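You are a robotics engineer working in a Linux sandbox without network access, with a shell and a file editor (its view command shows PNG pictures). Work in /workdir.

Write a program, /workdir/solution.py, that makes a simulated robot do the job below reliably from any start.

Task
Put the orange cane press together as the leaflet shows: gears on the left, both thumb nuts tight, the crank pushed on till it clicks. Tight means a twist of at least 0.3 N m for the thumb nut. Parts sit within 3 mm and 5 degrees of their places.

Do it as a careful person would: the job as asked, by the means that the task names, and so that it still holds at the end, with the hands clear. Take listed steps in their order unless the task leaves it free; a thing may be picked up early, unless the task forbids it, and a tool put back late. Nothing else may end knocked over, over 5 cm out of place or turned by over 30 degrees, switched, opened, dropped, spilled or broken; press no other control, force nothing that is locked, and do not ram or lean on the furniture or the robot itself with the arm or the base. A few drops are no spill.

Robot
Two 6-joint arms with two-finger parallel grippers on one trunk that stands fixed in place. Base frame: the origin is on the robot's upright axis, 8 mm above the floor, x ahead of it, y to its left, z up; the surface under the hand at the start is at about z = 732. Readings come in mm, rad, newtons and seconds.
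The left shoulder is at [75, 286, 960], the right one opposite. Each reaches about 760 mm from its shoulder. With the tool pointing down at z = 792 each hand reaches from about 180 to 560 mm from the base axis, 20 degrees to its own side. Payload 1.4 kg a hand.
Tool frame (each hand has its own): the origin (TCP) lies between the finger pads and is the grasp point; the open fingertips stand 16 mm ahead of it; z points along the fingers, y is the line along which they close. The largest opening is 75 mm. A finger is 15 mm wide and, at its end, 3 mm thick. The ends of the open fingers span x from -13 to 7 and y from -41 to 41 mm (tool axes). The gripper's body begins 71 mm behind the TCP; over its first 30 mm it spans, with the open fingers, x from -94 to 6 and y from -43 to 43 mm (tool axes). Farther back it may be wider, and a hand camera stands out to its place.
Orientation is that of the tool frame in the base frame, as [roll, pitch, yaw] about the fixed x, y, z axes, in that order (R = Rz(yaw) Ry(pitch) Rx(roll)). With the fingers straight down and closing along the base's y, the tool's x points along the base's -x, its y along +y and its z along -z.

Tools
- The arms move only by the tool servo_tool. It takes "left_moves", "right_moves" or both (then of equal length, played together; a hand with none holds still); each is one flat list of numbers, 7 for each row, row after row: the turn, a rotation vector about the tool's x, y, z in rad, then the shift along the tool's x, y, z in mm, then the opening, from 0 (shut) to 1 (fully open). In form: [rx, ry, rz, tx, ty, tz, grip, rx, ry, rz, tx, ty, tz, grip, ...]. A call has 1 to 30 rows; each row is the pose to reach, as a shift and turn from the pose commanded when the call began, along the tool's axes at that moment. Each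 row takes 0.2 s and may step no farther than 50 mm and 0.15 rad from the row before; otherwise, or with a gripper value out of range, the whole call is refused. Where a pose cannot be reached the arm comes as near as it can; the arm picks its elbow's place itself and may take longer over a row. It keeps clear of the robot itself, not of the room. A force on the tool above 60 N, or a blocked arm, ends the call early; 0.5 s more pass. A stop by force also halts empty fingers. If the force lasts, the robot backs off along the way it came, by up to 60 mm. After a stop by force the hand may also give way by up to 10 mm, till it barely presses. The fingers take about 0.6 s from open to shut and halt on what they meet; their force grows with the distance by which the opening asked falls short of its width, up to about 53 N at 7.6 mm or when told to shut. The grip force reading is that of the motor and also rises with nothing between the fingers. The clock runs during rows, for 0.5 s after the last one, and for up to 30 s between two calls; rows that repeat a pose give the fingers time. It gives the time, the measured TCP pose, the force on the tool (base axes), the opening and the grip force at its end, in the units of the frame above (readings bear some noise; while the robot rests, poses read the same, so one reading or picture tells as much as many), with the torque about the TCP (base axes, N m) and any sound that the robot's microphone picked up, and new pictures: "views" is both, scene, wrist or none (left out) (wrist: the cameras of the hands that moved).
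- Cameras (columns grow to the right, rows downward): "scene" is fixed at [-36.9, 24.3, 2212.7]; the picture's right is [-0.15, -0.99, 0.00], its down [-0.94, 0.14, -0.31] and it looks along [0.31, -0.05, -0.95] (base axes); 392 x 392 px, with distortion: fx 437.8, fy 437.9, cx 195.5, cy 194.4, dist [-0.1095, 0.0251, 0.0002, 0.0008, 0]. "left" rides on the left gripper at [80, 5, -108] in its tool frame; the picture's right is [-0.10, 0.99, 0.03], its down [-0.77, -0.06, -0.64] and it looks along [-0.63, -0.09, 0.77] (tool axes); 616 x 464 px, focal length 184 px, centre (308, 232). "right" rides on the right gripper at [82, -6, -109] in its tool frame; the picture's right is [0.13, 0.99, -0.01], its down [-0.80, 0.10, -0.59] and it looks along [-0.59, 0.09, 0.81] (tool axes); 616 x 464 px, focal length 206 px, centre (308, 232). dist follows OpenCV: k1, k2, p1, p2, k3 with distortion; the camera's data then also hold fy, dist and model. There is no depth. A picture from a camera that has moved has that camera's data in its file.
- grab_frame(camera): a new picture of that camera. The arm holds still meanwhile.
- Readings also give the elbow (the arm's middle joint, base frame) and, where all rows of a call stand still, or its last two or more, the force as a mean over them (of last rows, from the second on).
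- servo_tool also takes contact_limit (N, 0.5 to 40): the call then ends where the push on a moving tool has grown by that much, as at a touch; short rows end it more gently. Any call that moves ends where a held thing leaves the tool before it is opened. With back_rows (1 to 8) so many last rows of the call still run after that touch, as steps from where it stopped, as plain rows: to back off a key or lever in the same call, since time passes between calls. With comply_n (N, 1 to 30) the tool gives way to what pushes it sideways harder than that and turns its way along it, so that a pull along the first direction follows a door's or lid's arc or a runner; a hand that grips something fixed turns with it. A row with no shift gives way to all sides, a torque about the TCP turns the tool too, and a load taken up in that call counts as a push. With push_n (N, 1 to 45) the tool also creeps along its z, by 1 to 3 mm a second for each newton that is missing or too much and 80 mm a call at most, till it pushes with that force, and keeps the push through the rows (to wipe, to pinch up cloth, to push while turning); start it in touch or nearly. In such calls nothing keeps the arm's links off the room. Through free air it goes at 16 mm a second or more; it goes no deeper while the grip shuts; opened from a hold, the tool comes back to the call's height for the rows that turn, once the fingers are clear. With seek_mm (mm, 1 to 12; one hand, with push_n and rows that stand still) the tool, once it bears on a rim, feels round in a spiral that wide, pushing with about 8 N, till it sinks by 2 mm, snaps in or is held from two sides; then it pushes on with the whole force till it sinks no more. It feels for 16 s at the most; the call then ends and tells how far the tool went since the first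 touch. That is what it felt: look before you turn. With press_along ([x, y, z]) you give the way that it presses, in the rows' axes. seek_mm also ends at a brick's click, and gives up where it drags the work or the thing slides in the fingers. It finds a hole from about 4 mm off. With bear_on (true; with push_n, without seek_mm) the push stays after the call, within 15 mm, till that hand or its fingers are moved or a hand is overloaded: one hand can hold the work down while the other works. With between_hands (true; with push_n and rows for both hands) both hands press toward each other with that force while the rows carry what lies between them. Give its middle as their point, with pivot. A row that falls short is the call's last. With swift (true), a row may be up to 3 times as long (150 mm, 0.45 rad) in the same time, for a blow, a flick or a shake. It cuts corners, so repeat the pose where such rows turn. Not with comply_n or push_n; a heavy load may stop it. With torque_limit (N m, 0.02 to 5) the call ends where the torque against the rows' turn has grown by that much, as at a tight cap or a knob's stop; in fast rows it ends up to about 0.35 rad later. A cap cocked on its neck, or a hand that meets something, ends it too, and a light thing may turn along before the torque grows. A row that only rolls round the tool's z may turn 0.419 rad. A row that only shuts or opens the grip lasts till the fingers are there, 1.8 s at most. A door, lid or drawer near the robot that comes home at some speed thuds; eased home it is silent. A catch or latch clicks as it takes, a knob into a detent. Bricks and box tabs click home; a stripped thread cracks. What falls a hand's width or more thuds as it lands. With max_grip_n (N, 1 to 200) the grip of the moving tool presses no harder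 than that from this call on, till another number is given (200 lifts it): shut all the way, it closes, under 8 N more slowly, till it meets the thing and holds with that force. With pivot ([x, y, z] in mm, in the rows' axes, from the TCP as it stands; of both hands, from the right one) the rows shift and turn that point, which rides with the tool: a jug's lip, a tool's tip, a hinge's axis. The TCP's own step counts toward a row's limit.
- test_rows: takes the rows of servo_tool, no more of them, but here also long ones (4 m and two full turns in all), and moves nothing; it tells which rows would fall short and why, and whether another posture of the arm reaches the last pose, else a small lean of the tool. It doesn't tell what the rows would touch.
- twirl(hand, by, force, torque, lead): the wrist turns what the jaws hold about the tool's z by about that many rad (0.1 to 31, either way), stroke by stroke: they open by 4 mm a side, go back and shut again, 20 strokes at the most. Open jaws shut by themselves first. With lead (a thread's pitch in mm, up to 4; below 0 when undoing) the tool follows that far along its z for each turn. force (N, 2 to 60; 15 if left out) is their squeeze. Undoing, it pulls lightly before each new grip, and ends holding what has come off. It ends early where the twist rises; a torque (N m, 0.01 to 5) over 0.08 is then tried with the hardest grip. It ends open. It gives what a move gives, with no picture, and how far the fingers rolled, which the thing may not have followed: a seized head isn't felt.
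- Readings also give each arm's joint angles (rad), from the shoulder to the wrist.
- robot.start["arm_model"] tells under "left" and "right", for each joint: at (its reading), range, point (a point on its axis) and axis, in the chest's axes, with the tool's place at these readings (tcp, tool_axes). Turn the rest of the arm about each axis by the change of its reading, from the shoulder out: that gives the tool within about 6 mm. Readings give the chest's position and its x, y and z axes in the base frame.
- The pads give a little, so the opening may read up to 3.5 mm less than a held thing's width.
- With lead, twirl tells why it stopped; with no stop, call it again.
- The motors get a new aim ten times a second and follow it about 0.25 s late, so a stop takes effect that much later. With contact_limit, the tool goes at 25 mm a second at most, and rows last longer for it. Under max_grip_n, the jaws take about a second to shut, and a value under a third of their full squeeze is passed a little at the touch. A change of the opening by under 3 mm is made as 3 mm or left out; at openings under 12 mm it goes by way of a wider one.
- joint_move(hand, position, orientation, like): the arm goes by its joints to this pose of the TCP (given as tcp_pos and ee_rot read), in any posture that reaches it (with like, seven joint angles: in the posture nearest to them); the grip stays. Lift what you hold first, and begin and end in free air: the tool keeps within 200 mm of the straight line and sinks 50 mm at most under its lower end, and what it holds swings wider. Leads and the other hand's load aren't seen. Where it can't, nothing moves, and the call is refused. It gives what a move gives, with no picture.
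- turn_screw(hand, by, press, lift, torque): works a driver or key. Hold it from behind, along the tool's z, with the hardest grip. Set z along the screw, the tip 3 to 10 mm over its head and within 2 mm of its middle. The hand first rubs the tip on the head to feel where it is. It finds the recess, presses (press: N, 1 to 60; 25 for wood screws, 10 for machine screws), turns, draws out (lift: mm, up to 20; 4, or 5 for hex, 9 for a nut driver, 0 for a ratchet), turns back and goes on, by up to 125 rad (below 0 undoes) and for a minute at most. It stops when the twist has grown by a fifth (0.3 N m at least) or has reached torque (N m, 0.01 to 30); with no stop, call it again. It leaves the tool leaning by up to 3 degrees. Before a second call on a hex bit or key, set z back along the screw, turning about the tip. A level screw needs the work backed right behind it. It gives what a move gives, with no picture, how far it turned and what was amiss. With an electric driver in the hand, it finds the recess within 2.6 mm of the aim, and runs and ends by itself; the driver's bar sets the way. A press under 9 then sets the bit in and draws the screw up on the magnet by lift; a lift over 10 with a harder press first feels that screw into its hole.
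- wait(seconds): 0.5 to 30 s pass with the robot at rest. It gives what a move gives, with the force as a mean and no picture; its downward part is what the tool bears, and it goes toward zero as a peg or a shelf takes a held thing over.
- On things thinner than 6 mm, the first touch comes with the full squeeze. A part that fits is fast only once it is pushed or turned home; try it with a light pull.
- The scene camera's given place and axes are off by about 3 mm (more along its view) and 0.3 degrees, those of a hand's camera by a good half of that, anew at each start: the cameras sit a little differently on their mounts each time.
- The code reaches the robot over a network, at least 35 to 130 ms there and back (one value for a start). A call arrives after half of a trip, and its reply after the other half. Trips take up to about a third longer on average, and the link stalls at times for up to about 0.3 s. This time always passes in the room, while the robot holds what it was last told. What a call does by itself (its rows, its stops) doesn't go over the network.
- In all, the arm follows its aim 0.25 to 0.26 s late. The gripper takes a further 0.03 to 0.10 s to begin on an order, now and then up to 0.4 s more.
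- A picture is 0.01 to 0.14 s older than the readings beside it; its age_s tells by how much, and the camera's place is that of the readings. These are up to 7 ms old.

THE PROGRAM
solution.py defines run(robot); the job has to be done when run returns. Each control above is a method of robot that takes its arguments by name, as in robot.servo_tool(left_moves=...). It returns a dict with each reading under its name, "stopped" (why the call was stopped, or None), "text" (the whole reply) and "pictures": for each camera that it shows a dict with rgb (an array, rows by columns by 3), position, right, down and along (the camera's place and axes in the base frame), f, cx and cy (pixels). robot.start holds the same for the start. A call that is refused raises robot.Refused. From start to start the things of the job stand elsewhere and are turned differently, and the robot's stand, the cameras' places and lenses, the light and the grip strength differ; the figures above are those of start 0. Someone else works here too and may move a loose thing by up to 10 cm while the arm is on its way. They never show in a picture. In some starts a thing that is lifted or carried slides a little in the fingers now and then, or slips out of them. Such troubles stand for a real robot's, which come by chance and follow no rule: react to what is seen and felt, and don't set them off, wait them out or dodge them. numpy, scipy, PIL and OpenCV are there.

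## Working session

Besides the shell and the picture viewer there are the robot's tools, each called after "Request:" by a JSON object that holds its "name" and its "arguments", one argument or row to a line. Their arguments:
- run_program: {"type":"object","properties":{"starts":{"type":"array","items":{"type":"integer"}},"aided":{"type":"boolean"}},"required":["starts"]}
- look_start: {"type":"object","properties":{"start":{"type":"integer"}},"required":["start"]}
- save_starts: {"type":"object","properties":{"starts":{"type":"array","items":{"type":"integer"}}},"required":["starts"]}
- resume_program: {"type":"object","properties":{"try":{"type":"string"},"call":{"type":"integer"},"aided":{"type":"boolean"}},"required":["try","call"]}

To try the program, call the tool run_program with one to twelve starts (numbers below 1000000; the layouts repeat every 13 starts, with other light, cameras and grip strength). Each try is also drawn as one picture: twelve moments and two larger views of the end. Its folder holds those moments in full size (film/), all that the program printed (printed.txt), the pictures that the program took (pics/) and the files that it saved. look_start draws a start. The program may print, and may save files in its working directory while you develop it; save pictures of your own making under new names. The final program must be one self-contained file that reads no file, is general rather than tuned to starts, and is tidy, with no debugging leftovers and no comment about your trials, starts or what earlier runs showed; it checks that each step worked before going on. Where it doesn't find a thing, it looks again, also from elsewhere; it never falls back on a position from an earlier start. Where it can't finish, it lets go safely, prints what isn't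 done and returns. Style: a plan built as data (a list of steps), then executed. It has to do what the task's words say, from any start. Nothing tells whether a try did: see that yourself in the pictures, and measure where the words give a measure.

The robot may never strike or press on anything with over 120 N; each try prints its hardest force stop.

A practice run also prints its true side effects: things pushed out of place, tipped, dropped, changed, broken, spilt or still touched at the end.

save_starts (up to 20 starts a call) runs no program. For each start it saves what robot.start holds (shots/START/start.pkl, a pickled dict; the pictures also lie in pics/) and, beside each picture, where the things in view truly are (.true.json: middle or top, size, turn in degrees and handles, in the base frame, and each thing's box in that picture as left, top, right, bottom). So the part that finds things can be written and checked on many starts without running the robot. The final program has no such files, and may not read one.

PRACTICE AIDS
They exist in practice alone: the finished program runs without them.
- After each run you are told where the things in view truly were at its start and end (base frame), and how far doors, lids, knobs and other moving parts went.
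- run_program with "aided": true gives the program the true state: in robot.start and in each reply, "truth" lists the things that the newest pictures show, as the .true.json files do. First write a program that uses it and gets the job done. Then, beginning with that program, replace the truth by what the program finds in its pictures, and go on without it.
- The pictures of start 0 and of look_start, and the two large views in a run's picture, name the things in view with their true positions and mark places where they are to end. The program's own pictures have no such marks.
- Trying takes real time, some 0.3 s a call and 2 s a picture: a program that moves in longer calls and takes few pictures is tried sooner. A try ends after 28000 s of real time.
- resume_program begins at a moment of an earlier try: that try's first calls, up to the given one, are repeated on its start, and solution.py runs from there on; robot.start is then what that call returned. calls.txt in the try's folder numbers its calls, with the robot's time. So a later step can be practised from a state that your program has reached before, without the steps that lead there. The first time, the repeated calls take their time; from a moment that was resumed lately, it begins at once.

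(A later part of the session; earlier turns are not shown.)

```bash
cd /workdir && cat src/p6_world.py
```

```text
# ------------------------------------------------------------------------------------ the world

UNSEEN, FAINT, LIKELY, FAIR, SURE = -1.0, 0.2, 0.36, 0.4, 0.55
NO_DOUBT = -40
CELL = 4
AREA_X, AREA_Y = np.meshgrid(np.arange(120, 1040, CELL), np.arange(-700, 700, CELL), indexing="ij")
TABLE_MIDDLE = dark_shape(50, box((260, 760), 480, (-1, 0)))


def overall(ratings):
    return np.mean([rating for rating in ratings if rating > UNSEEN] or UNSEEN)


def depth_in(region):
    """How far each cell lies inside the region."""
    return CELL * cv2.distanceTransform(region.astype(np.uint8), cv2.DIST_L2, 5)


def around(T, radius):
    return np.hypot(AREA_X - T[0, 3], AREA_Y - T[1, 3]) < radius


def cell(points):
    """Column and row of points in the maps of the table."""
    return (points[..., 1::-1] - (AREA_Y[0, 0], AREA_X[0, 0])) / CELL


def stencil(points):
    """A filter that answers where the plan of these points is filled and its surroundings are not."""
    half = int(np.abs(points[:, :2]).max() / CELL) + 7
    cells = np.round(points[:, 1::-1] / CELL).astype(np.int32) + half
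    filled = np.zeros((2 * half + 1,) * 2)
    filled[cells[:, 1], cells[:, 0]] = 1
    around = np.abs(depth_in(1 - cv2.fillConvexPoly(0 * filled, cv2.convexHull(cells), 1)) - 14) < 7
    return filled / filled.sum() - 0.8 * around / around.sum()


class World:
    """All that is known of the table, the things on it and the arms.

    The map `odds` tells where parts are likely to lie, and `trust` is lowered where the pictures have misled or may do so.
    """

    def __init__(self, belief, arms, scene_picture):
        self.belief, self.arms = belief, arms
        self.table = Table(belief)
        self.size = belief.add([1.0], spread(0.04))
        self.scene_camera = belief.add(camera_pose(scene_picture), twist_spread((2.5, 2.5, 5), 0.3 * DEG))
        self.things, self.frame = [], None
        self.table_top = np.ones(AREA_X.shape, np.uint8)
        self.odds, self.trust = np.ones(AREA_X.shape), np.ones(AREA_X.shape)

    @property
    def scale(self):
        return self.size.value[0]

    def sized(self, T, power=1):
        """A pose of the design at the size of this press."""
        return scaling(self.scale**power) @ T @ scaling(self.scale**-power)

    def resize(self, kind):
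        return scaling(self.scale if kind.scaled else 1)

    def body(self, thing):
        return thing.pose() @ self.resize(thing.kind)

    def scene_view(self, picture):
        stances = [(arm, arm.q, arm.width) for arm in self.arms]

        def blockers():
            return [(SHELF, np.eye(4), 5)] + [(shape, T, 10) for arm, q, width in stances for shape, T in arm.bodies(q, width)]

        return self.coloured(View(picture, lambda: self.scene_camera.value, [self.scene_camera], blockers))

    def hand_view(self, arm, picture):
        return self.coloured(arm.view(picture))

    def coloured(self, view):
        view.learn_colours(view.cover([(TABLE_MIDDLE, self.table.pose())]) & self.open_pixels(view))
        return view

    def open_pixels(self, view):
        """The pixels that neither the robot nor a known thing fills."""
        bodies = [body[:2] for body in view.blockers()] + [(thing.kind.bulk, self.body(thing)) for thing in self.things]
        return 1 - cv2.dilate(view.cover(bodies), np.ones((3, 3)))

    def blockers(self, view, subject):
        """What may hide the subject, as (shape, pose in the camera, margin)."""
        things = [(thing.kind.shape, self.body(thing), 0.3) for thing in self.things if thing is not subject]
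        return [(shape, inv(view.pose()) @ T, margin) for shape, T, margin in view.blockers() + things]

    def observe(self, view, thing, least=LIKELY):
        """Fits a thing to a view and gives the fit's rating. Learns from the fit if it is at least that good."""
        def in_camera():
            return inv(view.pose()) @ thing.pose()

        shape, C, resize, bodies = thing.kind.shape, in_camera(), scaling(self.scale), self.blockers(view, thing)
        outline = Outline(view, shape, C @ resize, bodies, 250)
        if outline.share(C @ resize) < 0.12:
            return UNSEEN
        slope = self.belief.slope(lambda: np.r_[untwist(inv(C) @ in_camera()), math.log(self.scale)],
                                  view.unknowns + thing.unknowns() + [self.size])
        prior = slope @ self.belief.covariance @ slope.T + spread([0.1 + 0.15 / outline.pixels_per_mm] * 3,
                                                                  [0.15 / shape.radius] * 3, 0.3 / shape.radius / outline.pixels_per_mm)
        rough = search(lambda v, mm: outline.rate(C @ twist(v) @ resize, blur_for(mm * outline.pixels_per_mm)),
                       prior[:6, :6], shape.radius)
        edges = Outline(view, shape, C @ twist(rough) @ resize, bodies, 900).edges * np.array([self.scale] * 2 + [1] * 3)[:, None]
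        if len(edges) < 12:
            return UNSEEN
        change, posterior = fit_edges(view, edges, C, np.r_[rough, 0], prior)
        fitted = C @ twist(change[:6]) @ scaling(self.scale * (1 + change[6]))
        outline = Outline(view, shape, fitted, bodies, 400)
        if change @ inv(prior) @ change > 60 or not outline.share(fitted):
            return 0.0
        rating = outline.verdict(fitted, shaded=thing.carrier in self.arms)
        if rating >= least:
            self.belief.learn(slope, prior, change, posterior)
        return rating

    def slid(self, views, thing, slack):
        """The twist of a thing, within about the slack, that suits all the views together."""
        outlines, poses = [], [inv(view.pose()) @ thing.pose() for view in views]
        for view, C in zip(views, poses):
            outlines.append(Outline(view, thing.kind.shape, C @ scaling(self.scale), self.blockers(view, thing), 200))

        def rate(twists, mm):
            return sum(outline.rate(C @ twist(twists) @ scaling(self.scale), blur_for(mm * outline.pixels_per_mm))
                       for outline, C in zip(outlines, poses))

        return twist(search(rate, slack, thing.kind.shape.radius, 500))

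    def best_fit(self, views, thing, allow, always=0):
        """Fits a thing after allowing for multiples of some error; a larger one has to pay by a better rating.

        Those over `always` are tried only in doubt. Tells whether any fit was good.
        """
        start, best, found = self.belief.state(), -np.inf, None
        for multiple, price in ((0, 0.0), (8, 0.035), (18, 0.07)):
            if multiple <= always or UNSEEN < best < SURE:
                self.belief.restore(start)
                allow(multiple)
                ratings = [self.observe(view, thing, FAIR) for view in views]
                if overall(ratings) - price > best:
                    best, found = overall(ratings) - price, self.belief.state() if max(ratings) >= FAIR else None
        self.belief.restore(found or start)
        return found is not None

    def track(self, views, thing, slack):
        """Fits a thing that may have slid."""
        def allow(multiple):
            if multiple:
                thing.place.value = thing.place.value @ self.slid(views, thing, multiple**2 * slack)
            self.belief.loosen(thing.place, (9 if multiple else 1) * slack)

        return self.best_fit(views, thing, allow, 8)

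    def case_for_flip(self, view, thing):
        """How many pixels of edge speak for a thing being the other way up, going by the edges that only one way shows."""
        pixels, gains = [], []
        for flip in (thing.kind.flip, np.eye(4)):
            C = inv(view.pose()) @ self.body(thing) @ flip
            outline = Outline(view, thing.kind.shape, C, self.blockers(view, thing), 5000)
            if not outline.share(C):
                return 0.0
            uv, hits = outline.hits(C)
            pixels.append(uv)
            gains.append((hits - 0.25) * outline.edge_weights * outline.length)
        apart = norm(pixels[0][:, None] - pixels[1]) > 2.5
        return gains[0] @ apart.all(1) - gains[1] @ apart.all(0)

    def proves_flipped(self, view, thing):
        """Adds a view to the doubt about which way up a thing is. Tells whether it is now taken to be the other way."""
        if thing.kind.flip is None:
            return False
        doubt = thing.doubt + self.case_for_flip(view, thing)
        thing.doubt = max(-abs(doubt), NO_DOUBT)
        if doubt > 0:
            flip = self.sized(thing.kind.flip)
            place = thing.place.value @ flip
            if thing.carrier is self.table:
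                place[2, 3] -= apply(place, self.scale * thing.kind.shape.corners)[:, 2].min()
                self.belief.reset(thing.place, place, self.lying(place))
            else:
                thing.home, thing.grip = thing.home @ flip, flip @ thing.grip
                self.belief.reset(thing.place, place, twist_spread(1.5, 0.03))
        return doubt > 0

    def take_bearings(self, view, arm):
        """Learns where an arm is from how its camera sees the frame."""
        self.best_fit([view], self.frame, lambda multiple: self.belief.loosen(arm.offsets, spread([0.06 * DEG * multiple] * 6)))

    def top_view(self, views, masks, colour, height):
        """How much the views agree that the colour is there, for each cell at a height over the table."""
        cells = np.dstack([AREA_X, AREA_Y, np.full(AREA_X.shape, height)])
        total, count = 0.0, 0.3
        for view, mask in zip(views, masks):
            points = apply(inv(view.pose()) @ self.table.pose(), cells)
            uv = view.project(points)
            seen = sample(mask, uv) * (points[..., 2] > 50)
            total += seen * (1 - view.colour("table", uv) if colour == "other" else 1 + view.colour(colour, uv)) / 2
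            count += seen
        return total / count

    def find_table_top(self, views):
        """The table top is its large patches of grey with the gaps closed; the leaflet hides a far corner.

        Its dim parts may be missed, so parts are looked for beyond it too.
        """
        grey = self.top_view(views, [self.open_pixels(view) for view in views], "table", 0) > 0.45
        grey = cv2.morphologyEx(grey.astype(np.uint8), cv2.MORPH_OPEN, np.ones((7, 7)))
        _, patches = cv2.connectedComponents(grey)
        sizes = grey * np.bincount(patches.ravel())[patches]
        near = patches[(depth_in(sizes < sizes.max()) < 160) & (sizes > (100 / CELL)**2)]
        grey = np.isin(patches, near).astype(np.uint8)
        hull = cv2.fillConvexPoly(0 * grey, cv2.convexHull(cv2.findNonZero(grey)), 1)
        far = AREA_X > origin(self.frame.pose())[0]
        self.table_top = hull & (~far | (depth_in(depth_in(1 - grey) < 150) > 160))
        in_reach = np.any([around(shift(*arm_base(side)), 820) for side in SIDES], 0) & (far | (hull > 0))
        self.odds = in_reach * np.where(depth_in(self.table_top) < 25, 0.65, 1)
        leaflet = self.discover(views, LEAFLET, (depth_in(1 - self.table_top) > 40) & far)
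        if leaflet:
            self.trust[depth_in(1 - self.footprint(leaflet)) < 45] *= 0.7

    def footprint(self, thing):
        corners = cell(apply(self.body(thing), thing.kind.bulk.corners)).round().astype(np.int32)
        return cv2.fillConvexPoly(np.zeros(AREA_X.shape, np.uint8), cv2.convexHull(corners), 1)

    def likely_places(self, views, masks, kind, trust, rests):
        """(merit, trust, pose) of the places at which the plan of a thing matches the top views, best first."""
        found = []
        for rest in map(self.sized, rests):
            shape, T = kind.shape, rest @ self.resize(kind)
            points, _, colours = shape.faces
            layers = [("other", shape.skin)] + [(name, points[colours == name]) for name in np.setdiff1d(colours, PLAIN)]
            layers = [(name, apply(T, points)[apply(T, points)[:, 2] < 60]) for name, points in layers]
            tops = [self.top_view(views, masks, name, points[:, 2].mean()) for name, points in layers]
            for yaw in np.arange(0, max(kind.period, 0.1), 15 * DEG) - kind.period / 2:
                merit = (trust > 0) * np.mean([cv2.filter2D(top, -1, stencil(apply(turn("z", yaw), points)))
                                               for top, (_, points) in zip(tops, layers)], 0)
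                peaks = trust * merit * (merit == cv2.dilate(merit, np.ones((13, 13))))
                for i in zip(*np.unravel_index(np.argpartition(-peaks, 4, axis=None)[:4], peaks.shape)):
                    if peaks[i] > 0:
                        found.append((merit[i], trust[i], shift(AREA_X[i], AREA_Y[i]) @ turn("z", yaw) @ rest))
        return sorted(found, key=lambda place: -place[0] * place[1])

    def sightings(self, views, masks, kind, T):
        """(outline, pose in the camera, weight) for each view that should show a thing at the pose T on the table."""
        shape, seen = kind.shape, []
        for view, mask in zip(views, masks):
            C = inv(view.pose()) @ self.table.pose() @ T @ self.resize(kind)
            middle = apply(C, [shape.centre])
            if middle[0, 2] > 50 and (shape.radius > 150 or view.contains(view.project(middle))[0]):
                outline = Outline(view, shape, C, (), 100, mask)
                seen.append((outline, C, min(1, 2 * outline.pixels_per_mm)))
        whole = 0.3 + sum(weight * (0.25 + 0.75 * outline.share(C)) for outline, C, weight in seen)
        return [(outline, C, weight / whole) for outline, C, weight in seen]

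    def rater(self, views, masks, kind, T):
        """A function that rates twists of the pose T, about the table's axes, in all views."""
        seen, rest = self.sightings(views, masks, kind, T), shift(*-origin(T)) @ T @ self.resize(kind)

        def rate(twists, mm):
            return sum((weight * outline.rate(C @ inv(rest) @ twist(twists) @ rest, blur_for(mm * outline.pixels_per_mm))
                        for outline, C, weight in seen), np.zeros(len(twists)))

        return rate

    def best_place(self, views, kind, trust, rests):
        """The rating and the pose of what looks most like a thing of this kind that isn't known yet.

        Faint edges count as well if they fit closely, as a white thing in glare shows no others.
        The rating is weighed with the map of trust; it is below 0 if there is not even a faint likeness.
        """
        masks = [self.open_pixels(view) for view in views]
        slack = 3 + 0.04 * kind.shape.radius
        best, place = -np.inf, None
        for count, (merit, trusted, T) in enumerate(self.likely_places(views, masks, kind, trust, rests)):
            if count >= (20 if best > SURE else 80):
                break
            T = displaced(T, search(self.rater(views, masks, kind, T), spread(slack, slack, 0, 0, 0, 0.1), kind.shape.radius, 60))
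            seen = [(outline, C, weight) for outline, C, weight in self.sightings(views, masks, kind, T) if outline.share(C)]
            bold = sum(weight * outline.rate(C[None], 1)[0] for outline, C, weight in seen)
            faint = sum(weight * outline.share(C) * outline.verdict(C) for outline, C, weight in seen)
            rating = merit / 2 + max(bold, 1.6 * faint - 0.2)
            rating = trusted * rating if rating > FAINT else rating - FAINT
            if rating > best:
                best, place = rating, T
        return best, place

    def discover(self, views, kind, trust, least=0, rests=None):
        rating, place = self.best_place(views, kind, trust, rests or kind.rests)
        if rating <= least:
            return None
        self.things.append(Thing(kind, self.table, self.belief.add(place, self.lying(place))))
        return self.things[-1]

    def locate(self, views, thing, places, covariance):
        """Fits a thing to the views at each of these places and keeps the best one; the first is favoured."""
        def tried(place, least=np.inf):
            self.belief.reset(thing.place, place, covariance(place))
            return overall([self.observe(view, thing, least) for view in views])

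        ratings = [tried(place) + 0.06 * (k == 0) for k, place in enumerate(places)]
        return tried(places[np.argmax(ratings) if max(ratings) >= LIKELY else 0], LIKELY)

    def confirm(self, view, thing):
        """Looks for a thing at its place and, if in doubt, around it. Gives the rating of the better find."""
        kind, old = thing.kind, thing.place.value
        self.belief.loosen(thing.place, self.lying(old, 3, 0.08))
        rating = UNSEEN if thing.has_fallen else self.observe(view, thing, SURE)
        if rating < SURE:
            self.things.remove(thing)
            places = [self.best_place([view], kind, around(old, 130), [rest])[1] for rest in kind.rests + kind.falls]
            self.things.append(thing)
            rating = self.locate([view], thing, [old] + [place for place in places if place is not None], self.lying)
            thing.doubt *= round(old[:3, 2] @ thing.place.value[:3, 2])
        if rating >= LIKELY:
            self.proves_flipped(view, thing)
        return rating

    def loose_things(self):
        return [thing for thing in self.things if thing.kind.grips and thing.carrier is self.table]

    def distrust(self, T, factor):
        self.trust[around(T, 30)] *= factor

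    def forget(self, thing):
        self.things.remove(thing)
        self.belief.remove(thing.place)

    def hand_over(self, thing, carrier, place, covariance):
        thing.carrier = carrier
        self.belief.reset(thing.place, place, covariance)

    def find(self, kind):
        return [thing for thing in self.things if thing.kind is kind]

    def find_rest(self, views):
        """The rollers hide most of their rest, so it is looked for beside each of them."""
        masks = [self.open_pixels(view) for view in views]
        places = [roller.place.value @ shift(side * REST_SPACING, 0, -roller.place.value[2, 3])
                  for roller in self.find(GREEN) + self.find(BLUE) for side in (-1, 1)]
        if places:
            place = max(places, key=lambda T: self.rater(views, masks, REST, T)(np.zeros((1, 6)), 8)[0])
            self.things.append(Thing(REST, self.table, self.belief.add(place, self.lying(place))))

    @staticmethod
    def lying(T, mm=5.0, rad=0.12):
        """Covariance of a thing that lies on the table at about the pose T."""
        return twist_spread((mm, mm, mm * (0.04 + 0.006 * T[2, 3])), (rad / 40, rad / 40, rad), inv(T) @ shift(*origin(T)))
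```

```bash
cd /workdir && cat src/p2_shapes.py; sed -n 1,60p src/p1_geometry.py
```

```text
# --------------------------------------------------------------------------------- solid models

def box(x, y, z):
    """Corners of a box; a single number stands for the range from minus to plus that much."""
    return np.stack(grid(*[(-r, r) if np.isscalar(r) else r for r in (x, y, z)]), -1).astype(float)


def prism(outline, axis, span):
    return np.array([np.insert(np.array(p, float), "xyz".index(axis), s) for s in span for p in outline])


def lathe(profile, axis, centre=(0, 0), sides=24):
    """Corners of a turned solid; the profile lists (place along the axis, radius)."""
    angles = (np.arange(sides) + 0.5) * 2 * math.pi / sides
    circle = np.c_[np.cos(angles), np.sin(angles)]
    return np.vstack([prism(circle * r + centre, axis, [s]) for s, r in profile])


class Shape:
    """A union of convex solids, each given as (colour, corners), with samples of its edges and faces."""

    def __init__(self, solids, step=2.5, holes=()):
        self.colours = [colour for colour, _ in solids]
        self.hulls = [ConvexHull(corners) for _, corners in solids]
        self.step, self.holes = step, holes
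        planes = [h.equations[np.unique(h.equations.round(4), axis=0, return_index=True)[1]] for h in self.hulls]
        self.planes = np.vstack(planes).astype(np.float32)
        self.first_plane = np.cumsum([0] + [len(p) for p in planes[:-1]])
        self.corners = np.vstack([h.points for h in self.hulls])
        self.low, self.high = self.corners.min(0), self.corners.max(0)
        self.centre = (self.low + self.high) / 2
        self.radius = norm(self.corners - self.centre).max()

    def distance(self, points):
        """A lower bound of each point's distance from the shape; below zero inside."""
        heights = self.planes[:, :3] @ points.astype(np.float32).T + self.planes[:, 3:]
        return np.min([part.max(0) for part in np.split(heights, self.first_plane[1:])], 0)

    def hides(self, eye, points, grown=-0.1):
        """Which points lie behind the shape, or in it, as seen from the eye."""
        height = (self.planes[:, :3] @ eye + self.planes[:, 3] - grown).astype(np.float32)
        climb = (points - eye).astype(np.float32) @ self.planes[:, :3].T
        climb[np.abs(climb) < 1e-6] = 1e-6
        crossing = -height / climb
        enters = np.maximum.reduceat(np.where(climb < 0, crossing, 0), self.first_plane, axis=1)
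        leaves = np.minimum.reduceat(np.where(climb > 0, crossing, 1), self.first_plane, axis=1)
        return (enters < leaves).any(1)

    def edges(self):
        """Pieces of the union's edges: middle, extent, both faces' normals, and (sharp, slack, weight)."""
        rows = []
        for colour, hull in zip(self.colours, self.hulls):
            normals = hull.equations[:, :3]
            for (i, k), j in np.ndenumerate(hull.neighbors):
                if j > i and normals[i] @ normals[j] < 0.9999:
                    a, b = hull.points[np.delete(hull.simplices[i], k)]
                    n = max(1, round(norm(b - a) / self.step))
                    marks = (normals[i] @ normals[j] < 0.8, EDGE_SLACK.get(colour, 0.0), 0)
                    rows += [(a + (b - a) * (t + 0.5) / n, (b - a) / n, normals[i], normals[j], marks) for t in range(n)]
        rows = np.array(rows)
        p, n1, n2 = rows[:, 0], rows[:, 2], rows[:, 3]
        cos = (n1 * n2).sum(1, keepdims=True)
        along1, along2, depth = unit(n1 * cos - n2), unit(n2 * cos - n1), np.where(cos < 0.5, 0.33, 0.02)
        covered1, covered2, goes_on1, goes_on2, buried = (self.distance(p + probe) < 0 for probe in (
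            0.15 * n1 + 0.3 * along1, 0.15 * n2 + 0.3 * along2,
            -depth * n1 - 0.3 * along1, -depth * n2 - 0.3 * along2, 0.2 * unit(n1 + n2)))
        rows = rows[np.where(covered1 ^ covered2, buried | ~np.where(covered1, goes_on2, goes_on1),
                             ~(covered1 | buried | goes_on1 | goes_on2))]
        for centre, radius, facing in self.holes:
            rim = lathe([(centre[2], radius)], "z", centre[:2], 16)
            extent = (np.roll(rim, -1, 0) - np.roll(rim, 1, 0)) / 2
            rows = np.vstack([rows, np.stack(np.broadcast_arrays(rim, extent, facing * Z, facing * Z, X), 1)])
        return rows

    def faces(self):
        """Points spread evenly over the surface, their normals and their colours."""
        triangles = np.vstack([h.points[h.simplices] for h in self.hulls])
        normals = np.vstack([h.equations[:, :3] for h in self.hulls])
        colours = np.repeat(self.colours, [len(h.simplices) for h in self.hulls])
        area = np.cumsum(norm(np.cross(triangles[:, 1] - triangles[:, 0], triangles[:, 2] - triangles[:, 0])))
        which = np.searchsorted(area, np.linspace(0, area[-1], 500, endpoint=False))
        points = np.einsum("nk,nkc->nc", np.random.default_rng(0).dirichlet([1, 1, 1], 500), triangles[which])
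        outside = self.distance(points + 0.2 * normals[which]) > 0
        return points[outside], normals[which[outside]], colours[which[outside]]

    def skin(self):
        """Points that stand for the shape in tests of clearance."""
        points = np.vstack([self.corners, self.edges[:, 0], self.faces[0]])
        return points[np.unique(np.round(points / max(4, self.step)), axis=0, return_index=True)[1]]

    def edges_seen(self, eye, most):
        rows = self.edges.copy()
        front1, front2 = (((eye - rows[:, 0]) * rows[:, k]).sum(1) > 0 for k in (2, 3))
        rows[:, 4, 2] = np.where(front1 ^ front2, 1.0, 0.35) / (1 + (200 * rows[:, 4, 1] / norm(eye - rows[:, 0]))**4)
        rows = rows[(front1 ^ front2) | (front1 & (rows[:, 4, 0] > 0))]
        stride = len(rows) // most + 1
        rows = rows[::stride] * np.array([1, stride, 1, 1, 1])[:, None]
        return rows[~self.hides(eye, rows[:, 0])]

    def faces_seen(self, eye, most):
        """Points on the faces in sight, how squarely they are seen and their colours."""
        points, normals, colours = self.faces
        squarely = (unit(eye - points) * normals).sum(1)
        i = np.flatnonzero((squarely > 0.15) & ~np.isin(colours, PLAIN))
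        i = i[::len(i) // most + 1]
        i = i[~self.hides(eye, points[i])]
        return points[i], squarely[i], colours[i]


# Sizes of the press at scale 1. Its x points away from the robot and its y to the gears' side.
PLAIN = ("steel", "fluted")
EDGE_SLACK = {"green": 1.2, "blue": 1.2, "fluted": 0.4}
BASE_TOP, SLOT_FOOT, POST_TOP, STUD_TOP = 12, 46.5, 150, 175.3
CHEEK_Y, STUD_X = 58, 29
BRASS_HEIGHT, WHITE_HEIGHT, BLACK_HEIGHT = 22, 46.2, 33.8
GREEN_AXIS = SLOT_FOOT + BRASS_HEIGHT
BLUE_AXIS = GREEN_AXIS + WHITE_HEIGHT
GREEN_END, BLUE_END, ROLLER_PLAY = 72, 99, 5
PLATE_THICKNESS, NUT_HEIGHT, NUT_WIDTH, HUB_LENGTH = 8, 17, 29, 20
THREAD_LENGTH, THREAD_PITCH = 8.4, 1.25
REST_AXIS, REST_SPACING, PAN_EDGE = 32.5, 36.5, 55


def frame_shape():
    solids = [("warm", box(72, 100, (1, BASE_TOP)))]
    for side in (-1, 1):
        cheek = (side * (CHEEK_Y - 7.5), side * (CHEEK_Y + 7.5))
        foot = [(-55, BASE_TOP), (55, BASE_TOP), (41.7, SLOT_FOOT), (-41.7, SLOT_FOOT)]
        post = np.array([(14.7, SLOT_FOOT), (41.7, SLOT_FOOT), (41.7, POST_TOP), (16.3, POST_TOP), (14.7, POST_TOP - 3)])
        solids += [("warm", prism(outline, "y", cheek)) for outline in (foot, post, post * (-1, 1))]
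        solids += [("steel", lathe([(POST_TOP, 4), (STUD_TOP, 4)], "z", (-side * STUD_X, side * CHEEK_Y), 12)),
                   ("warm", box((side * 57.5, side * 62), 30, (BASE_TOP, 17.5)))]
    return Shape(solids, 3)


def bearing_shape(colour, height, cradle_up, cradle_down):
    solids = []
    cradle = [(0, 6.5), (3.4, 5.4), (5.9, 3.0), (8.4, 0), (14, 0)]
    for side in (-1, 1):
        solids += [box((side * 14, side * 20), (y * 8.6, y * 12.5), (0, height)) for y in (-1, 1)]
        for piece in zip(cradle, cradle[1:]):
            outline = [(side * x, z) for x, depth in piece for z in (cradle_down * depth, height - cradle_up * depth)]
            solids.append(prism(outline, "y", (-12.5, 12.5)))
    return Shape([(colour, solid) for solid in solids], 1.5)


def roller_solids(colour, end, at=(0, 0)):
    return [("fluted", lathe([(-44, 19), (-41, 22), (41, 22), (44, 19)], "y", at, 20)),
            ("steel", lathe([(-end, 5), (1 - end, 6), (87.5, 6)], "y", at, 16)),
            (colour, lathe([(74.5, 23.5), (86.5, 23.5)], "y", at, 20))]


def rest_solids():
    rails = [box((x + side * 16.5, x + side * 22.5), 38, (8, 18)) for x in (-REST_SPACING, REST_SPACING) for side in (-1, 1)]
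    return [("warm", solid) for solid in [box(68.5, 45.5, (0, 8))] + rails]


def pan_shape():
    def rim(inset):
        arc = (48, 39.6) + (7 - inset) * np.array([(1, 0), (0.71, 0.71), (0, 1)])
        return np.vstack([arc, arc[::-1] * (-1, 1), -arc, arc[::-1] * (1, -1)])

    outer, inner = rim(0), rim(2)
    walls = [prism([outer[k - 1], outer[k], inner[k], inner[k - 1]], "z", (1.5, 24)) for k in range(12)]
    return Shape([("steel", solid) for solid in walls + [prism(inner, "z", (1.5, 2.7))]], 3)


def plate_shape():
    holes = [((side * STUD_X, -side * CHEEK_Y, PLATE_THICKNESS), 5.5, 1) for side in (-1, 1)]
    return Shape([("steel", box(43, 75, (0, PLATE_THICKNESS))), ("dark", box(7, 21.5, (PLATE_THICKNESS, 30)))], 3, holes)


def nut_shape():
    knob, collar = lathe([(5, 15), (NUT_HEIGHT, 15)], "z", sides=12), lathe([(0, 9), (5, 9)], "z", sides=12)
    return Shape([("red", knob), ("yellow", collar)], 2, [((0, 0, NUT_HEIGHT), 4.2, 1), ((0, 0, 0), 4.2, -1)])


def crank_shape():
    """The origin is the mouth of the hub; the arm hangs down."""
    arm = [(side * x, end) for side in (-1, 1) for x, z in ((11.4, 3.3), (10.2, 7.7), (7, 10.8), (2.7, 12)) for end in (z, -75.5 - z)]
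    return Shape([("steel", lathe([(0, 12), (-HUB_LENGTH, 12)], "y")),
                  ("steel", prism(arm, "y", (-HUB_LENGTH, -28))),
                  ("yellow", lathe([(-28, 8.2), (-36.5, 11.8), (-88, 11.8), (-91, 10.2)], "y", (0, -76)))], 2)


@functools.lru_cache(maxsize=None)
def gripper_shape(opening):
    """Fingers and gripper body in the tool frame, at an opening in whole mm."""
    solids = [box((-84, -4), 43, (-84, -69)), box((-92, 6), opening / 2 + 24, (-71, -58)),
              box((-94, -70), 16, (-104, -71)), lathe([(-84, 29), (-190, 29)], "z", (-44, 0), 12)]
    tip, neck, root = [(-3, 2, 16), (4, 2, 16)], [(6, 8, -12), (-26, 8, -12)], [(-50, 17, -36), (-50, 24, -58)]
    for side in (-1, 1):
        for piece in (tip + neck, neck + root + [(6, 24, -58)], root + [(-92, 24, -55), (-92, 24, -58)]):
            solids.append(np.array([(x, side * (opening / 2 + y), z) for x, thick, z in piece for y in (0, thick)]))
    return Shape([("dark", solid) for solid in solids], 7)


def dark_shape(step, *solids):
    return Shape([("dark", solid) for solid in solids], step)


LINK_SHAPES = (dark_shape(30, box(38, 42, (-35, 300))),
               dark_shape(25, box((-35, 60), 45, (-35, 90)), box((0, 275), 32, (28, 92))),
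               dark_shape(15, box((-30, 105), 36, (-32, 40)), box((40, 108), 32, (40, 100))))
SHELF = dark_shape(50, box((-140, 168), 450, (804, 868)), lathe([(862, 45), (2000, 45)], "z", (-60, 0), 8))
"""Puts the cane press together with two soft arms.

Every thing is a small solid model. One Kalman filter fits these models to the edges in the
pictures and so learns where the things are and how far the arms' readings are off. A planner
picks hand and grip for each part, and the steps of PLAN (at the end) are carried out and checked.
Lengths are in mm and angles in rad. Poses are 4 x 4 matrices, single or stacked.
"""
import contextlib
import functools
import itertools
import math
import re
from dataclasses import dataclass

import cv2
import numpy as np
from scipy.sparse.csgraph import dijkstra
from scipy.spatial import ConvexHull
from scipy.spatial.transform import Rotation

cv2.setNumThreads(1)

# ------------------------------------------------------------------------------------- geometry

DEG = math.pi / 180
X, Y, Z = np.eye(3)


def norm(v):
    return np.linalg.norm(v, axis=-1)


def unit(v):
    return v / np.maximum(norm(v), 1e-9)[..., None]


def shift(x=0.0, y=0.0, z=0.0):
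    """The pose that shifts by x, y and z."""
    p = np.stack(np.broadcast_arrays(x, y, z), -1)
    T = np.zeros(p.shape[:-1] + (4, 4)) + np.eye(4)
    T[..., :3, 3] = p
    return T


def turn(axis, angle):
    """The pose that turns about the axis "x", "y" or "z"."""
    i, j = {"x": (1, 2), "y": (2, 0), "z": (0, 1)}[axis]
    T = np.zeros(np.shape(angle) + (4, 4)) + np.eye(4)
    T[..., i, i] = T[..., j, j] = np.cos(angle)
    T[..., j, i] = np.sin(angle)
    T[..., i, j] = -T[..., j, i]
    return T


def twist(v):
    """The pose with the shift v[:3] and the rotation vector v[3:]."""
    v = np.asarray(v, float)
    T = shift(v[..., 0], v[..., 1], v[..., 2])
    T[..., :3, :3] = Rotation.from_rotvec(v[..., 3:]).as_matrix()
    return T
```

```bash
cd /workdir && ls runs | tail -30; cat runs/075_start514/log.txt | cut -c1-220; ls runs/075_start514
```

```text
068_start509
069_start509
070_start509
070_start513
070_start514
070_start515
070_start516
070_start519
070_start522
071_start514
072_start523
072_start524
072_start525
072_start526
072_start527
072_start528
072_start529
073_start530
073_start531
073_start532
073_start533
073_start534
073_start535
074_start530
075_start514
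075_start524
075_start527
075_start530
075_start531
075_start533
  /workdir/runs/075_start514
  [7-28] survey scale 0.933 [ 400. -168.  730.] thumb[ 269 -124] thumb[356 -18] top p[558 -81] green[ 452 -390] blue [ 519 -360] juice[384  97] black[523 230] black[376 294] crank[ 358 -364] brass[455  50] brass[ 307 -17
[28] juice pan t=50 cpu=23
  [28-28] best_grip right at [384.  97. 730.] turn -0 tilt 5
  [31] confirm 0.69 frame 0.69 moved [ 1.1  1.4  0.2 -0.1 -0.3  0.4] true [ 400.4 -170.2  732.8]
  [33-34] settle 0.4 [-0.   0.6  0.   0.7 -0.2  0.2] F[ 0.  1. -0.]
  [34-35] settle 0.8 [-0.2  0.1  1.   0.5 -0.1  0.2] F[-0.  0.  0.]
  [35-36] grip 0 -> 2.3
[37] juice pan t=96 cpu=29
  [38] track 74 73 fr 71 moved [-0.6  0.8  2.8 -0.3  0.1 -0.3] true [ 400.9 -170.5  728.5] tilt 0.7/0
  [40-40] weigh 1.70 +-0.48 F[-0. -0. -0.]
  [44] track 14 29 62 63 fr 57 68 moved [  8.2   4.1 -14.7   7.2   4.3   4. ] true [ 401.4 -167.6  731.2] tilt 30.9/32
  [47] track 59 62 62 63 fr 60 69 moved [ 0.4 -0.5  0.1 -0.2 -0.5 -0.3] true [ 400.6 -168.1  731.4] tilt 35.6/36
  [47-48] settle 0.3 [ 0.8  0.4  1.  -0.2 -0.2  0.5] F[ 0.  1. -0.]
  depth 14.0 [-1.8 -1.2  0.7]
   [50] !! stopped in row 11 (right hand): the held thing left the tool; the commanded pose is now the measured one
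juice pan: the right arm stopped short: stopped in row 11 (right hand): the held thing left the tool; the commanded pose is now the measured one
  [57] tried 0.34 frame 0.70 moved [0. 0. 0. 0. 0. 0.] true [ 404.9 -140.   773.9]
  [57-57] locate 0.34
  [61] tried 0.38 frame 0.59 moved [2.8 1.  0.  0.2 4.2 2.1] true [ 400.2 -141.7  773.9]
  [61-61] locate 0.38
  [65] tried 0.22 frame 0.62 moved [0. 0. 0. 0. 0. 0.] true [ 403.9 -141.   773.9]
  [65-65] locate 0.22
  [69] tried 0.41 frame 0.63 moved [-6.4 -3.3  0.5  0.  -5.5  0.2] true [ 422.7 -139.1  770. ]
  [69-69] locate 0.41
[69] juice pan t=194 cpu=46
  [71] tried 0.38 frame 0.56 moved [2.3 1.  0.2 0.1 3.3 2.1] true [ 400.9 -141.7  773.8]
  [71-71] locate 0.38
  [75] tried 0.23 frame 0.71 moved [0. 0. 0. 0. 0. 0.] true [ 403.9 -141.   774. ]
  [75-75] locate 0.23
  [79] tried 0.44 frame 0.60 moved [-7.4  3.9 -0.8  0.4 -0.2  0.3] true [ 422.  -146.2  771.2]
  [79-79] locate 0.44
  [83] tried 0.37 frame 0.68 moved [5.2 0.4 0.5 0.5 1.3 0.4] true [ 423.4 -142.8  769.9]
  [83-83] locate 0.37
  [85] REFRAME 0.23 -> 0.63
  [85-89] settle 39.9 [ 35.6 -59.9  29.9 -10.8  -7.4  -6.7] F[  4. -12.   6.]
  [83-89] hover !! right tilt 19
   [90] !! stopped in row 6 (right hand): the force on the tool changed by as much as was asked; the commanded pose now lies on the row's line, as far along as the tool got
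  [89-92] feel False off [ 36.8 -62.4  71.  -10.   -7.6  -7.4] F[-3. -3.  4.]
   [93] !! stopped in row 4 (right hand): the force on the tool passed its limit at 63 N (the readings are from after the stop); the commanded pose is now the measured one
juice pan: the right arm stopped short: stopped in row 4 (right hand): the force on the tool passed its limit at 63 N (the readings are from after the stop); the commanded pose is now the measured one
   [96] !! stopped in row 28 (right hand): the force on the tool passed its limit at 64 N (the readings are from after the stop); the commanded pose is now the measured one
juice pan: the right arm stopped short: stopped in row 28 (right hand): the force on the tool passed its limit at 64 N (the readings are from after the stop); the commanded pose is now the measured one
[98] juice pan t=277 cpu=62
  [101] tried 0.47 frame 0.52 moved [ 3.6  0.7 -1.3 -0.3 -4.3  1.7] true [ 401.  -141.4  698.4]
  [101-101] locate 0.47
  [105] tried 0.24 frame 0.59 moved [0. 0. 0. 0. 0. 0.] true [ 404. -141.  774.]
  [105-105] locate 0.24
  [109] tried 0.34 frame 0.69 moved [0. 0. 0. 0. 0. 0.] true [ 427.9 -142.9  770.5]
  [109-109] locate 0.34
  [113] tried 0.55 frame 0.62 moved [-0.1  2.   0.7 -0.4  3.2  3.7] true [ 391.3 -143.2  769.8]
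  [113-113] locate 0.55
   [119] !! stopped in row 16 (right hand): the force on the tool changed by as much as was asked; the commanded pose now lies on the row's line, as far along as the tool got
  [121-122] grip 20 -> 20.5
juice pan: the fingers did not get to the juice pan
[123] juice pan t=374 cpu=77
  [125] tried 0.38 frame 0.70 moved [ 2.4  0.7 -0.5 -0.8  0.8  0.3] true [ 408.3 -168.6  764.5]
  [125-125] locate 0.38
  [129] tried 0.21 frame 0.58 moved [0. 0. 0. 0. 0. 0.] true [ 411. -168.  764.]
  [129-129] locate 0.21
  [133] tried 0.36 frame 0.70 moved [ 1.4  0.3  0.3 -0.1  0.3 -0.2] true [ 409.5 -168.2  763.7]
  [133-133] locate 0.36
  [137] tried 0.37 frame 0.55 moved [-4.3  3.4 -0.2  0.  -0.4  0.5] true [ 433.  -173.1  760.6]
  [137-137] locate 0.37
  [123-137] check_seat off [-22.3   3.4   3.3   0.   -0.4   0.5] truth [411.0, -168.0, 787.0] 176.0 40
  [141-145] settle 2.2 [-0.8  3.3  2.   0.9  0.2  0.2] F[-0.  1.  2.]
  [137-145] hover !! right tilt 12
  [145-146] feel True off [10.6 10.5 10.3  3.3 -2.3  0.3] F[-0.  2.  8.]
  [146-151] settle 9.6 [-19.3  13.6  -4.5  -3.6  -3.2   0.1] F[0. 1. 8.]
  [151-156] settle 39.0 [-23.4  14.5  -2.4  -4.5  -4.3  -0.5] F[-1.  0.  6.]
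  [158-159] grip 75 -> 75.1
  [160] tried 0.35 frame 0.69 moved [0. 0. 0. 0. 0. 0.] true [ 408.9 -167.8  760.5]
  [160-160] locate 0.35
  [164] tried 0.25 frame 0.51 moved [0. 0. 0. 0. 0. 0.] true [ 398. -167.  764.]
  [164-164] locate 0.25
  [168] tried 0.40 frame 0.72 moved [ 0.3  0.4  0.2 -0.6 -6.4 -0.2] true [ 416.9 -168.9  760.4]
  [168-168] locate 0.40
  [172] tried 0.11 frame 0.52 moved [0. 0. 0. 0. 0. 0.] true [ 398. -167.  764.]
  [172-172] locate 0.11
  [172-195] survey scale 0.926 [ 397. -170.  732.] thumb[ 267 -125] thumb[354 -20] top p[554 -82] green[ 455 -387] blue [ 516 -360] black[520 226] black[374 288] crank[ 356 -364] brass[453  47] white[ 304 -284] white[278
  [157-195] check_seat off [0. 0. 0. 0. 0. 0.] truth [398.0, -167.0, 787.0] 176.0 40
END 195 578.3 119 MB 437
L.pkl
calls.txt
film
film.png
log.txt
ov
pics
printed.txt
raw
s123.pkl
s195.pkl
s28.pkl
s37.pkl
s69.pkl
s98.pkl
solution.py
```

```bash
cd /workdir && cat dev/dv.py; cat dev/mont.py; ls runs/075_start514/raw | head -80; sed -n 40,56p runs/075_start514/calls.txt | cut -c1-200
```

```text
import types,io,press,pickle,glob,time,sys,os
os.environ['OPENBLAS_NUM_THREADS']='1'
from press import *
np.set_printoptions(precision=2,suppress=True,linewidth=200)
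def draw(view,items,sc=2,crop=None,size=None,up=True):
    im=cv2.resize((255*(view.rgb[...,::-1]/255.)**0.8).astype(np.uint8),None,fx=sc,fy=sc,interpolation=cv2.INTER_CUBIC); first=None
    for k,it in enumerate(items):
        sh,T=it[:2]; C=inv(view.pose())@T; e=sh.edges_seen(origin(inv(C)),2000); P=apply(C,e[:,0])
        if len(it)>2 and isinstance(it[2],list): P=P[in_sight(np.zeros(3),P,it[2])]
        uv=view.project(P); uv=uv[(P[:,2]>10)&view.contains(uv)]
        if first is None: first=uv
        for p in uv: cv2.circle(im,tuple(np.round(((p+.5)*sc-.5)*16).astype(int)),12,(255,0,255) if k==0 else (255,255,0),-1,cv2.LINE_AA,4)
    if crop and len(first):
        c=(first.min(0)+first.max(0))/2; r=max((first.max(0)-first.min(0)).max()/2+crop,25)
        im=cv2.warpAffine(im,np.array([[1,0,(r-c[0])*sc],[0,1,(r-c[1])*sc]]),(int(2*r*sc),)*2)
    if size: im=cv2.resize(im,size,interpolation=cv2.INTER_AREA)
    return np.ascontiguousarray(im[::-1,::-1]) if view.distortion is None and up else im
def mont(ims,cols,f='/workdir/pics/m.png'):
    ims=list(ims)
    while len(ims)%cols: ims.append(ims[0]*0)
    cv2.imwrite(f,np.vstack([np.hstack(ims[i:i+cols]) for i in range(0,len(ims),cols)]))
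def label(im,t): cv2.putText(im,t,(3,14),0,.5,(0,0,0),3); cv2.putText(im,t,(3,14),0,.5,(0,255,255),1); return im
def centre(w,t): return apply(w.body(t),[t.kind.shape.centre])[0]
def terr(w,t,truth):
    c=centre(w,t); m=[x for x in truth if t.kind.name in x['name']]
    if not m: return None,None
    x=min(m,key=lambda x:norm(c-x['centre'])); return c-x['centre'],(heading(t.pose())/DEG-x['yaw']+45)%90-45

class Pk(pickle.Pickler):
    def persistent_id(s,o):
        if isinstance(o,Kind): return o.name
        if isinstance(o,types.SimpleNamespace) or type(o).__name__=='Proxy': return 'robot'
def save(o,f): Pk(open(f,'wb')).dump(o)
def load(f,robot=None):
    u=pickle.Unpickler(open(f,'rb')); K={k.name:k for k in vars(press).values() if isinstance(k,Kind)}; K['robot']=robot
    class U(pickle.Unpickler):
        def persistent_load(s,n): return K[n]
    o=U(open(f,'rb')).load(); w=o[0] if isinstance(o,tuple) else o; W=getattr(w,'world',w)
    if not hasattr(W.arms[0],'partner'):
        W.arms[0].partner,W.arms[1].partner=W.arms[::-1]
        for a in W.arms: a.tried=[]
        for t in W.things: t.home=t.grip=None
        if W is not w: w.out=[w.busy] if w.busy else []
    if not hasattr(W,'trust'): W.trust=np.ones(AREA_X.shape)
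    for t in W.things:
        if not hasattr(t,'doubt'): t.doubt=-40*t.pose()[2,2]
        if not hasattr(t,'amiss'): t.amiss=False; t.overshoot=0.
        if not hasattr(t,'refits'): t.refits=0; t.last_hold=None
    return o
def loadpic(f):
    import json
    d=json.load(open(f[:-4]+'.json')); d['rgb']=np.ascontiguousarray(cv2.imread(f)[...,::-1]); return d

def heading(T):
    return math.atan2(T[1, 0], T[0, 0])
import sys,cv2,numpy as np
# usage: mont.py cols scale [crop x0,y0,x1,y1|-] files...   (hand pictures are turned upright)
cols=int(sys.argv[1]);sc=float(sys.argv[2]);crop=sys.argv[3];ims=[]
for f in sys.argv[4:]:
    im=cv2.imread(f)
    if f.endswith(('left.png','right.png')): im=im[::-1,::-1]
    if crop!='-':
        x0,y0,x1,y1=map(int,crop.split(','));im=im[y0:y1,x0:x1]
    im=cv2.resize(im,None,fx=sc,fy=sc,interpolation=cv2.INTER_CUBIC if sc>1 else cv2.INTER_AREA)
    if ims and im.shape!=ims[0].shape: im=cv2.resize(im,ims[0].shape[1::-1])
    cv2.putText(im,f.split('/')[-1][:-4],(2,12),0,0.45,(0,255,255));ims.append(im)
while len(ims)%cols: ims.append(ims[0]*0)
cv2.imwrite('/workdir/pics/m.png',np.vstack([np.hstack(ims[i:i+cols]) for i in range(0,len(ims),cols)]))
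10.json
10.png
101.json
101.png
105.json
105.png
109.json
109.png
113.json
113.png
117.json
117.png
12.json
12.png
125.json
125.png
129.json
129.png
133.json
133.png
137.json
137.png
14.json
14.png
141.json
141.png
16.json
16.png
160.json
160.png
164.json
164.png
168.json
168.png
172.json
172.png
175.json
175.png
177.json
177.png
179.json
179.png
181.json
181.png
183.json
183.png
187.json
187.png
189.json
189.png
191.json
191.png
193.json
193.png
20.json
20.png
22.json
22.png
24.json
24.png
26.json
26.png
31.json
31.png
38.json
38.png
43.json
43.png
44.json
44.png
46.json
46.png
47.json
47.png
57.json
57.png
61.json
61.png
65.json
65.png
40 107.2 s servo_tool
41 114.3 s servo_tool
42 115.3 s servo_tool
43 115.4 s grab_frame
44 115.7 s grab_frame
45 118.7 s servo_tool
46 118.7 s grab_frame
47 119.0 s grab_frame
48 121.0 s servo_tool
49 123.2 s servo_tool
50 126.3 s servo_tool
51 127.1 s joint_move
52 127.8 s joint_move
53 129.2 s servo_tool
54 136.9 s servo_tool
55 137.9 s servo_tool
56 143.1 s servo_tool
```

```bash
cd /workdir && python3 -c "
import cv2,numpy as np
ims=[cv2.imread(f'runs/075_start514/raw/{n}.png') for n in (43,44,47,57,61,65,69,125,129)]
ims=[i if i is not None else np.zeros((464,616,3),np.uint8) for i in ims]
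cv2.imwrite('/tmp/m.png',np.vstack([np.hstack(ims[k:k+3]) for k in (0,3,6)]))
"
```

```text
(no output)
```

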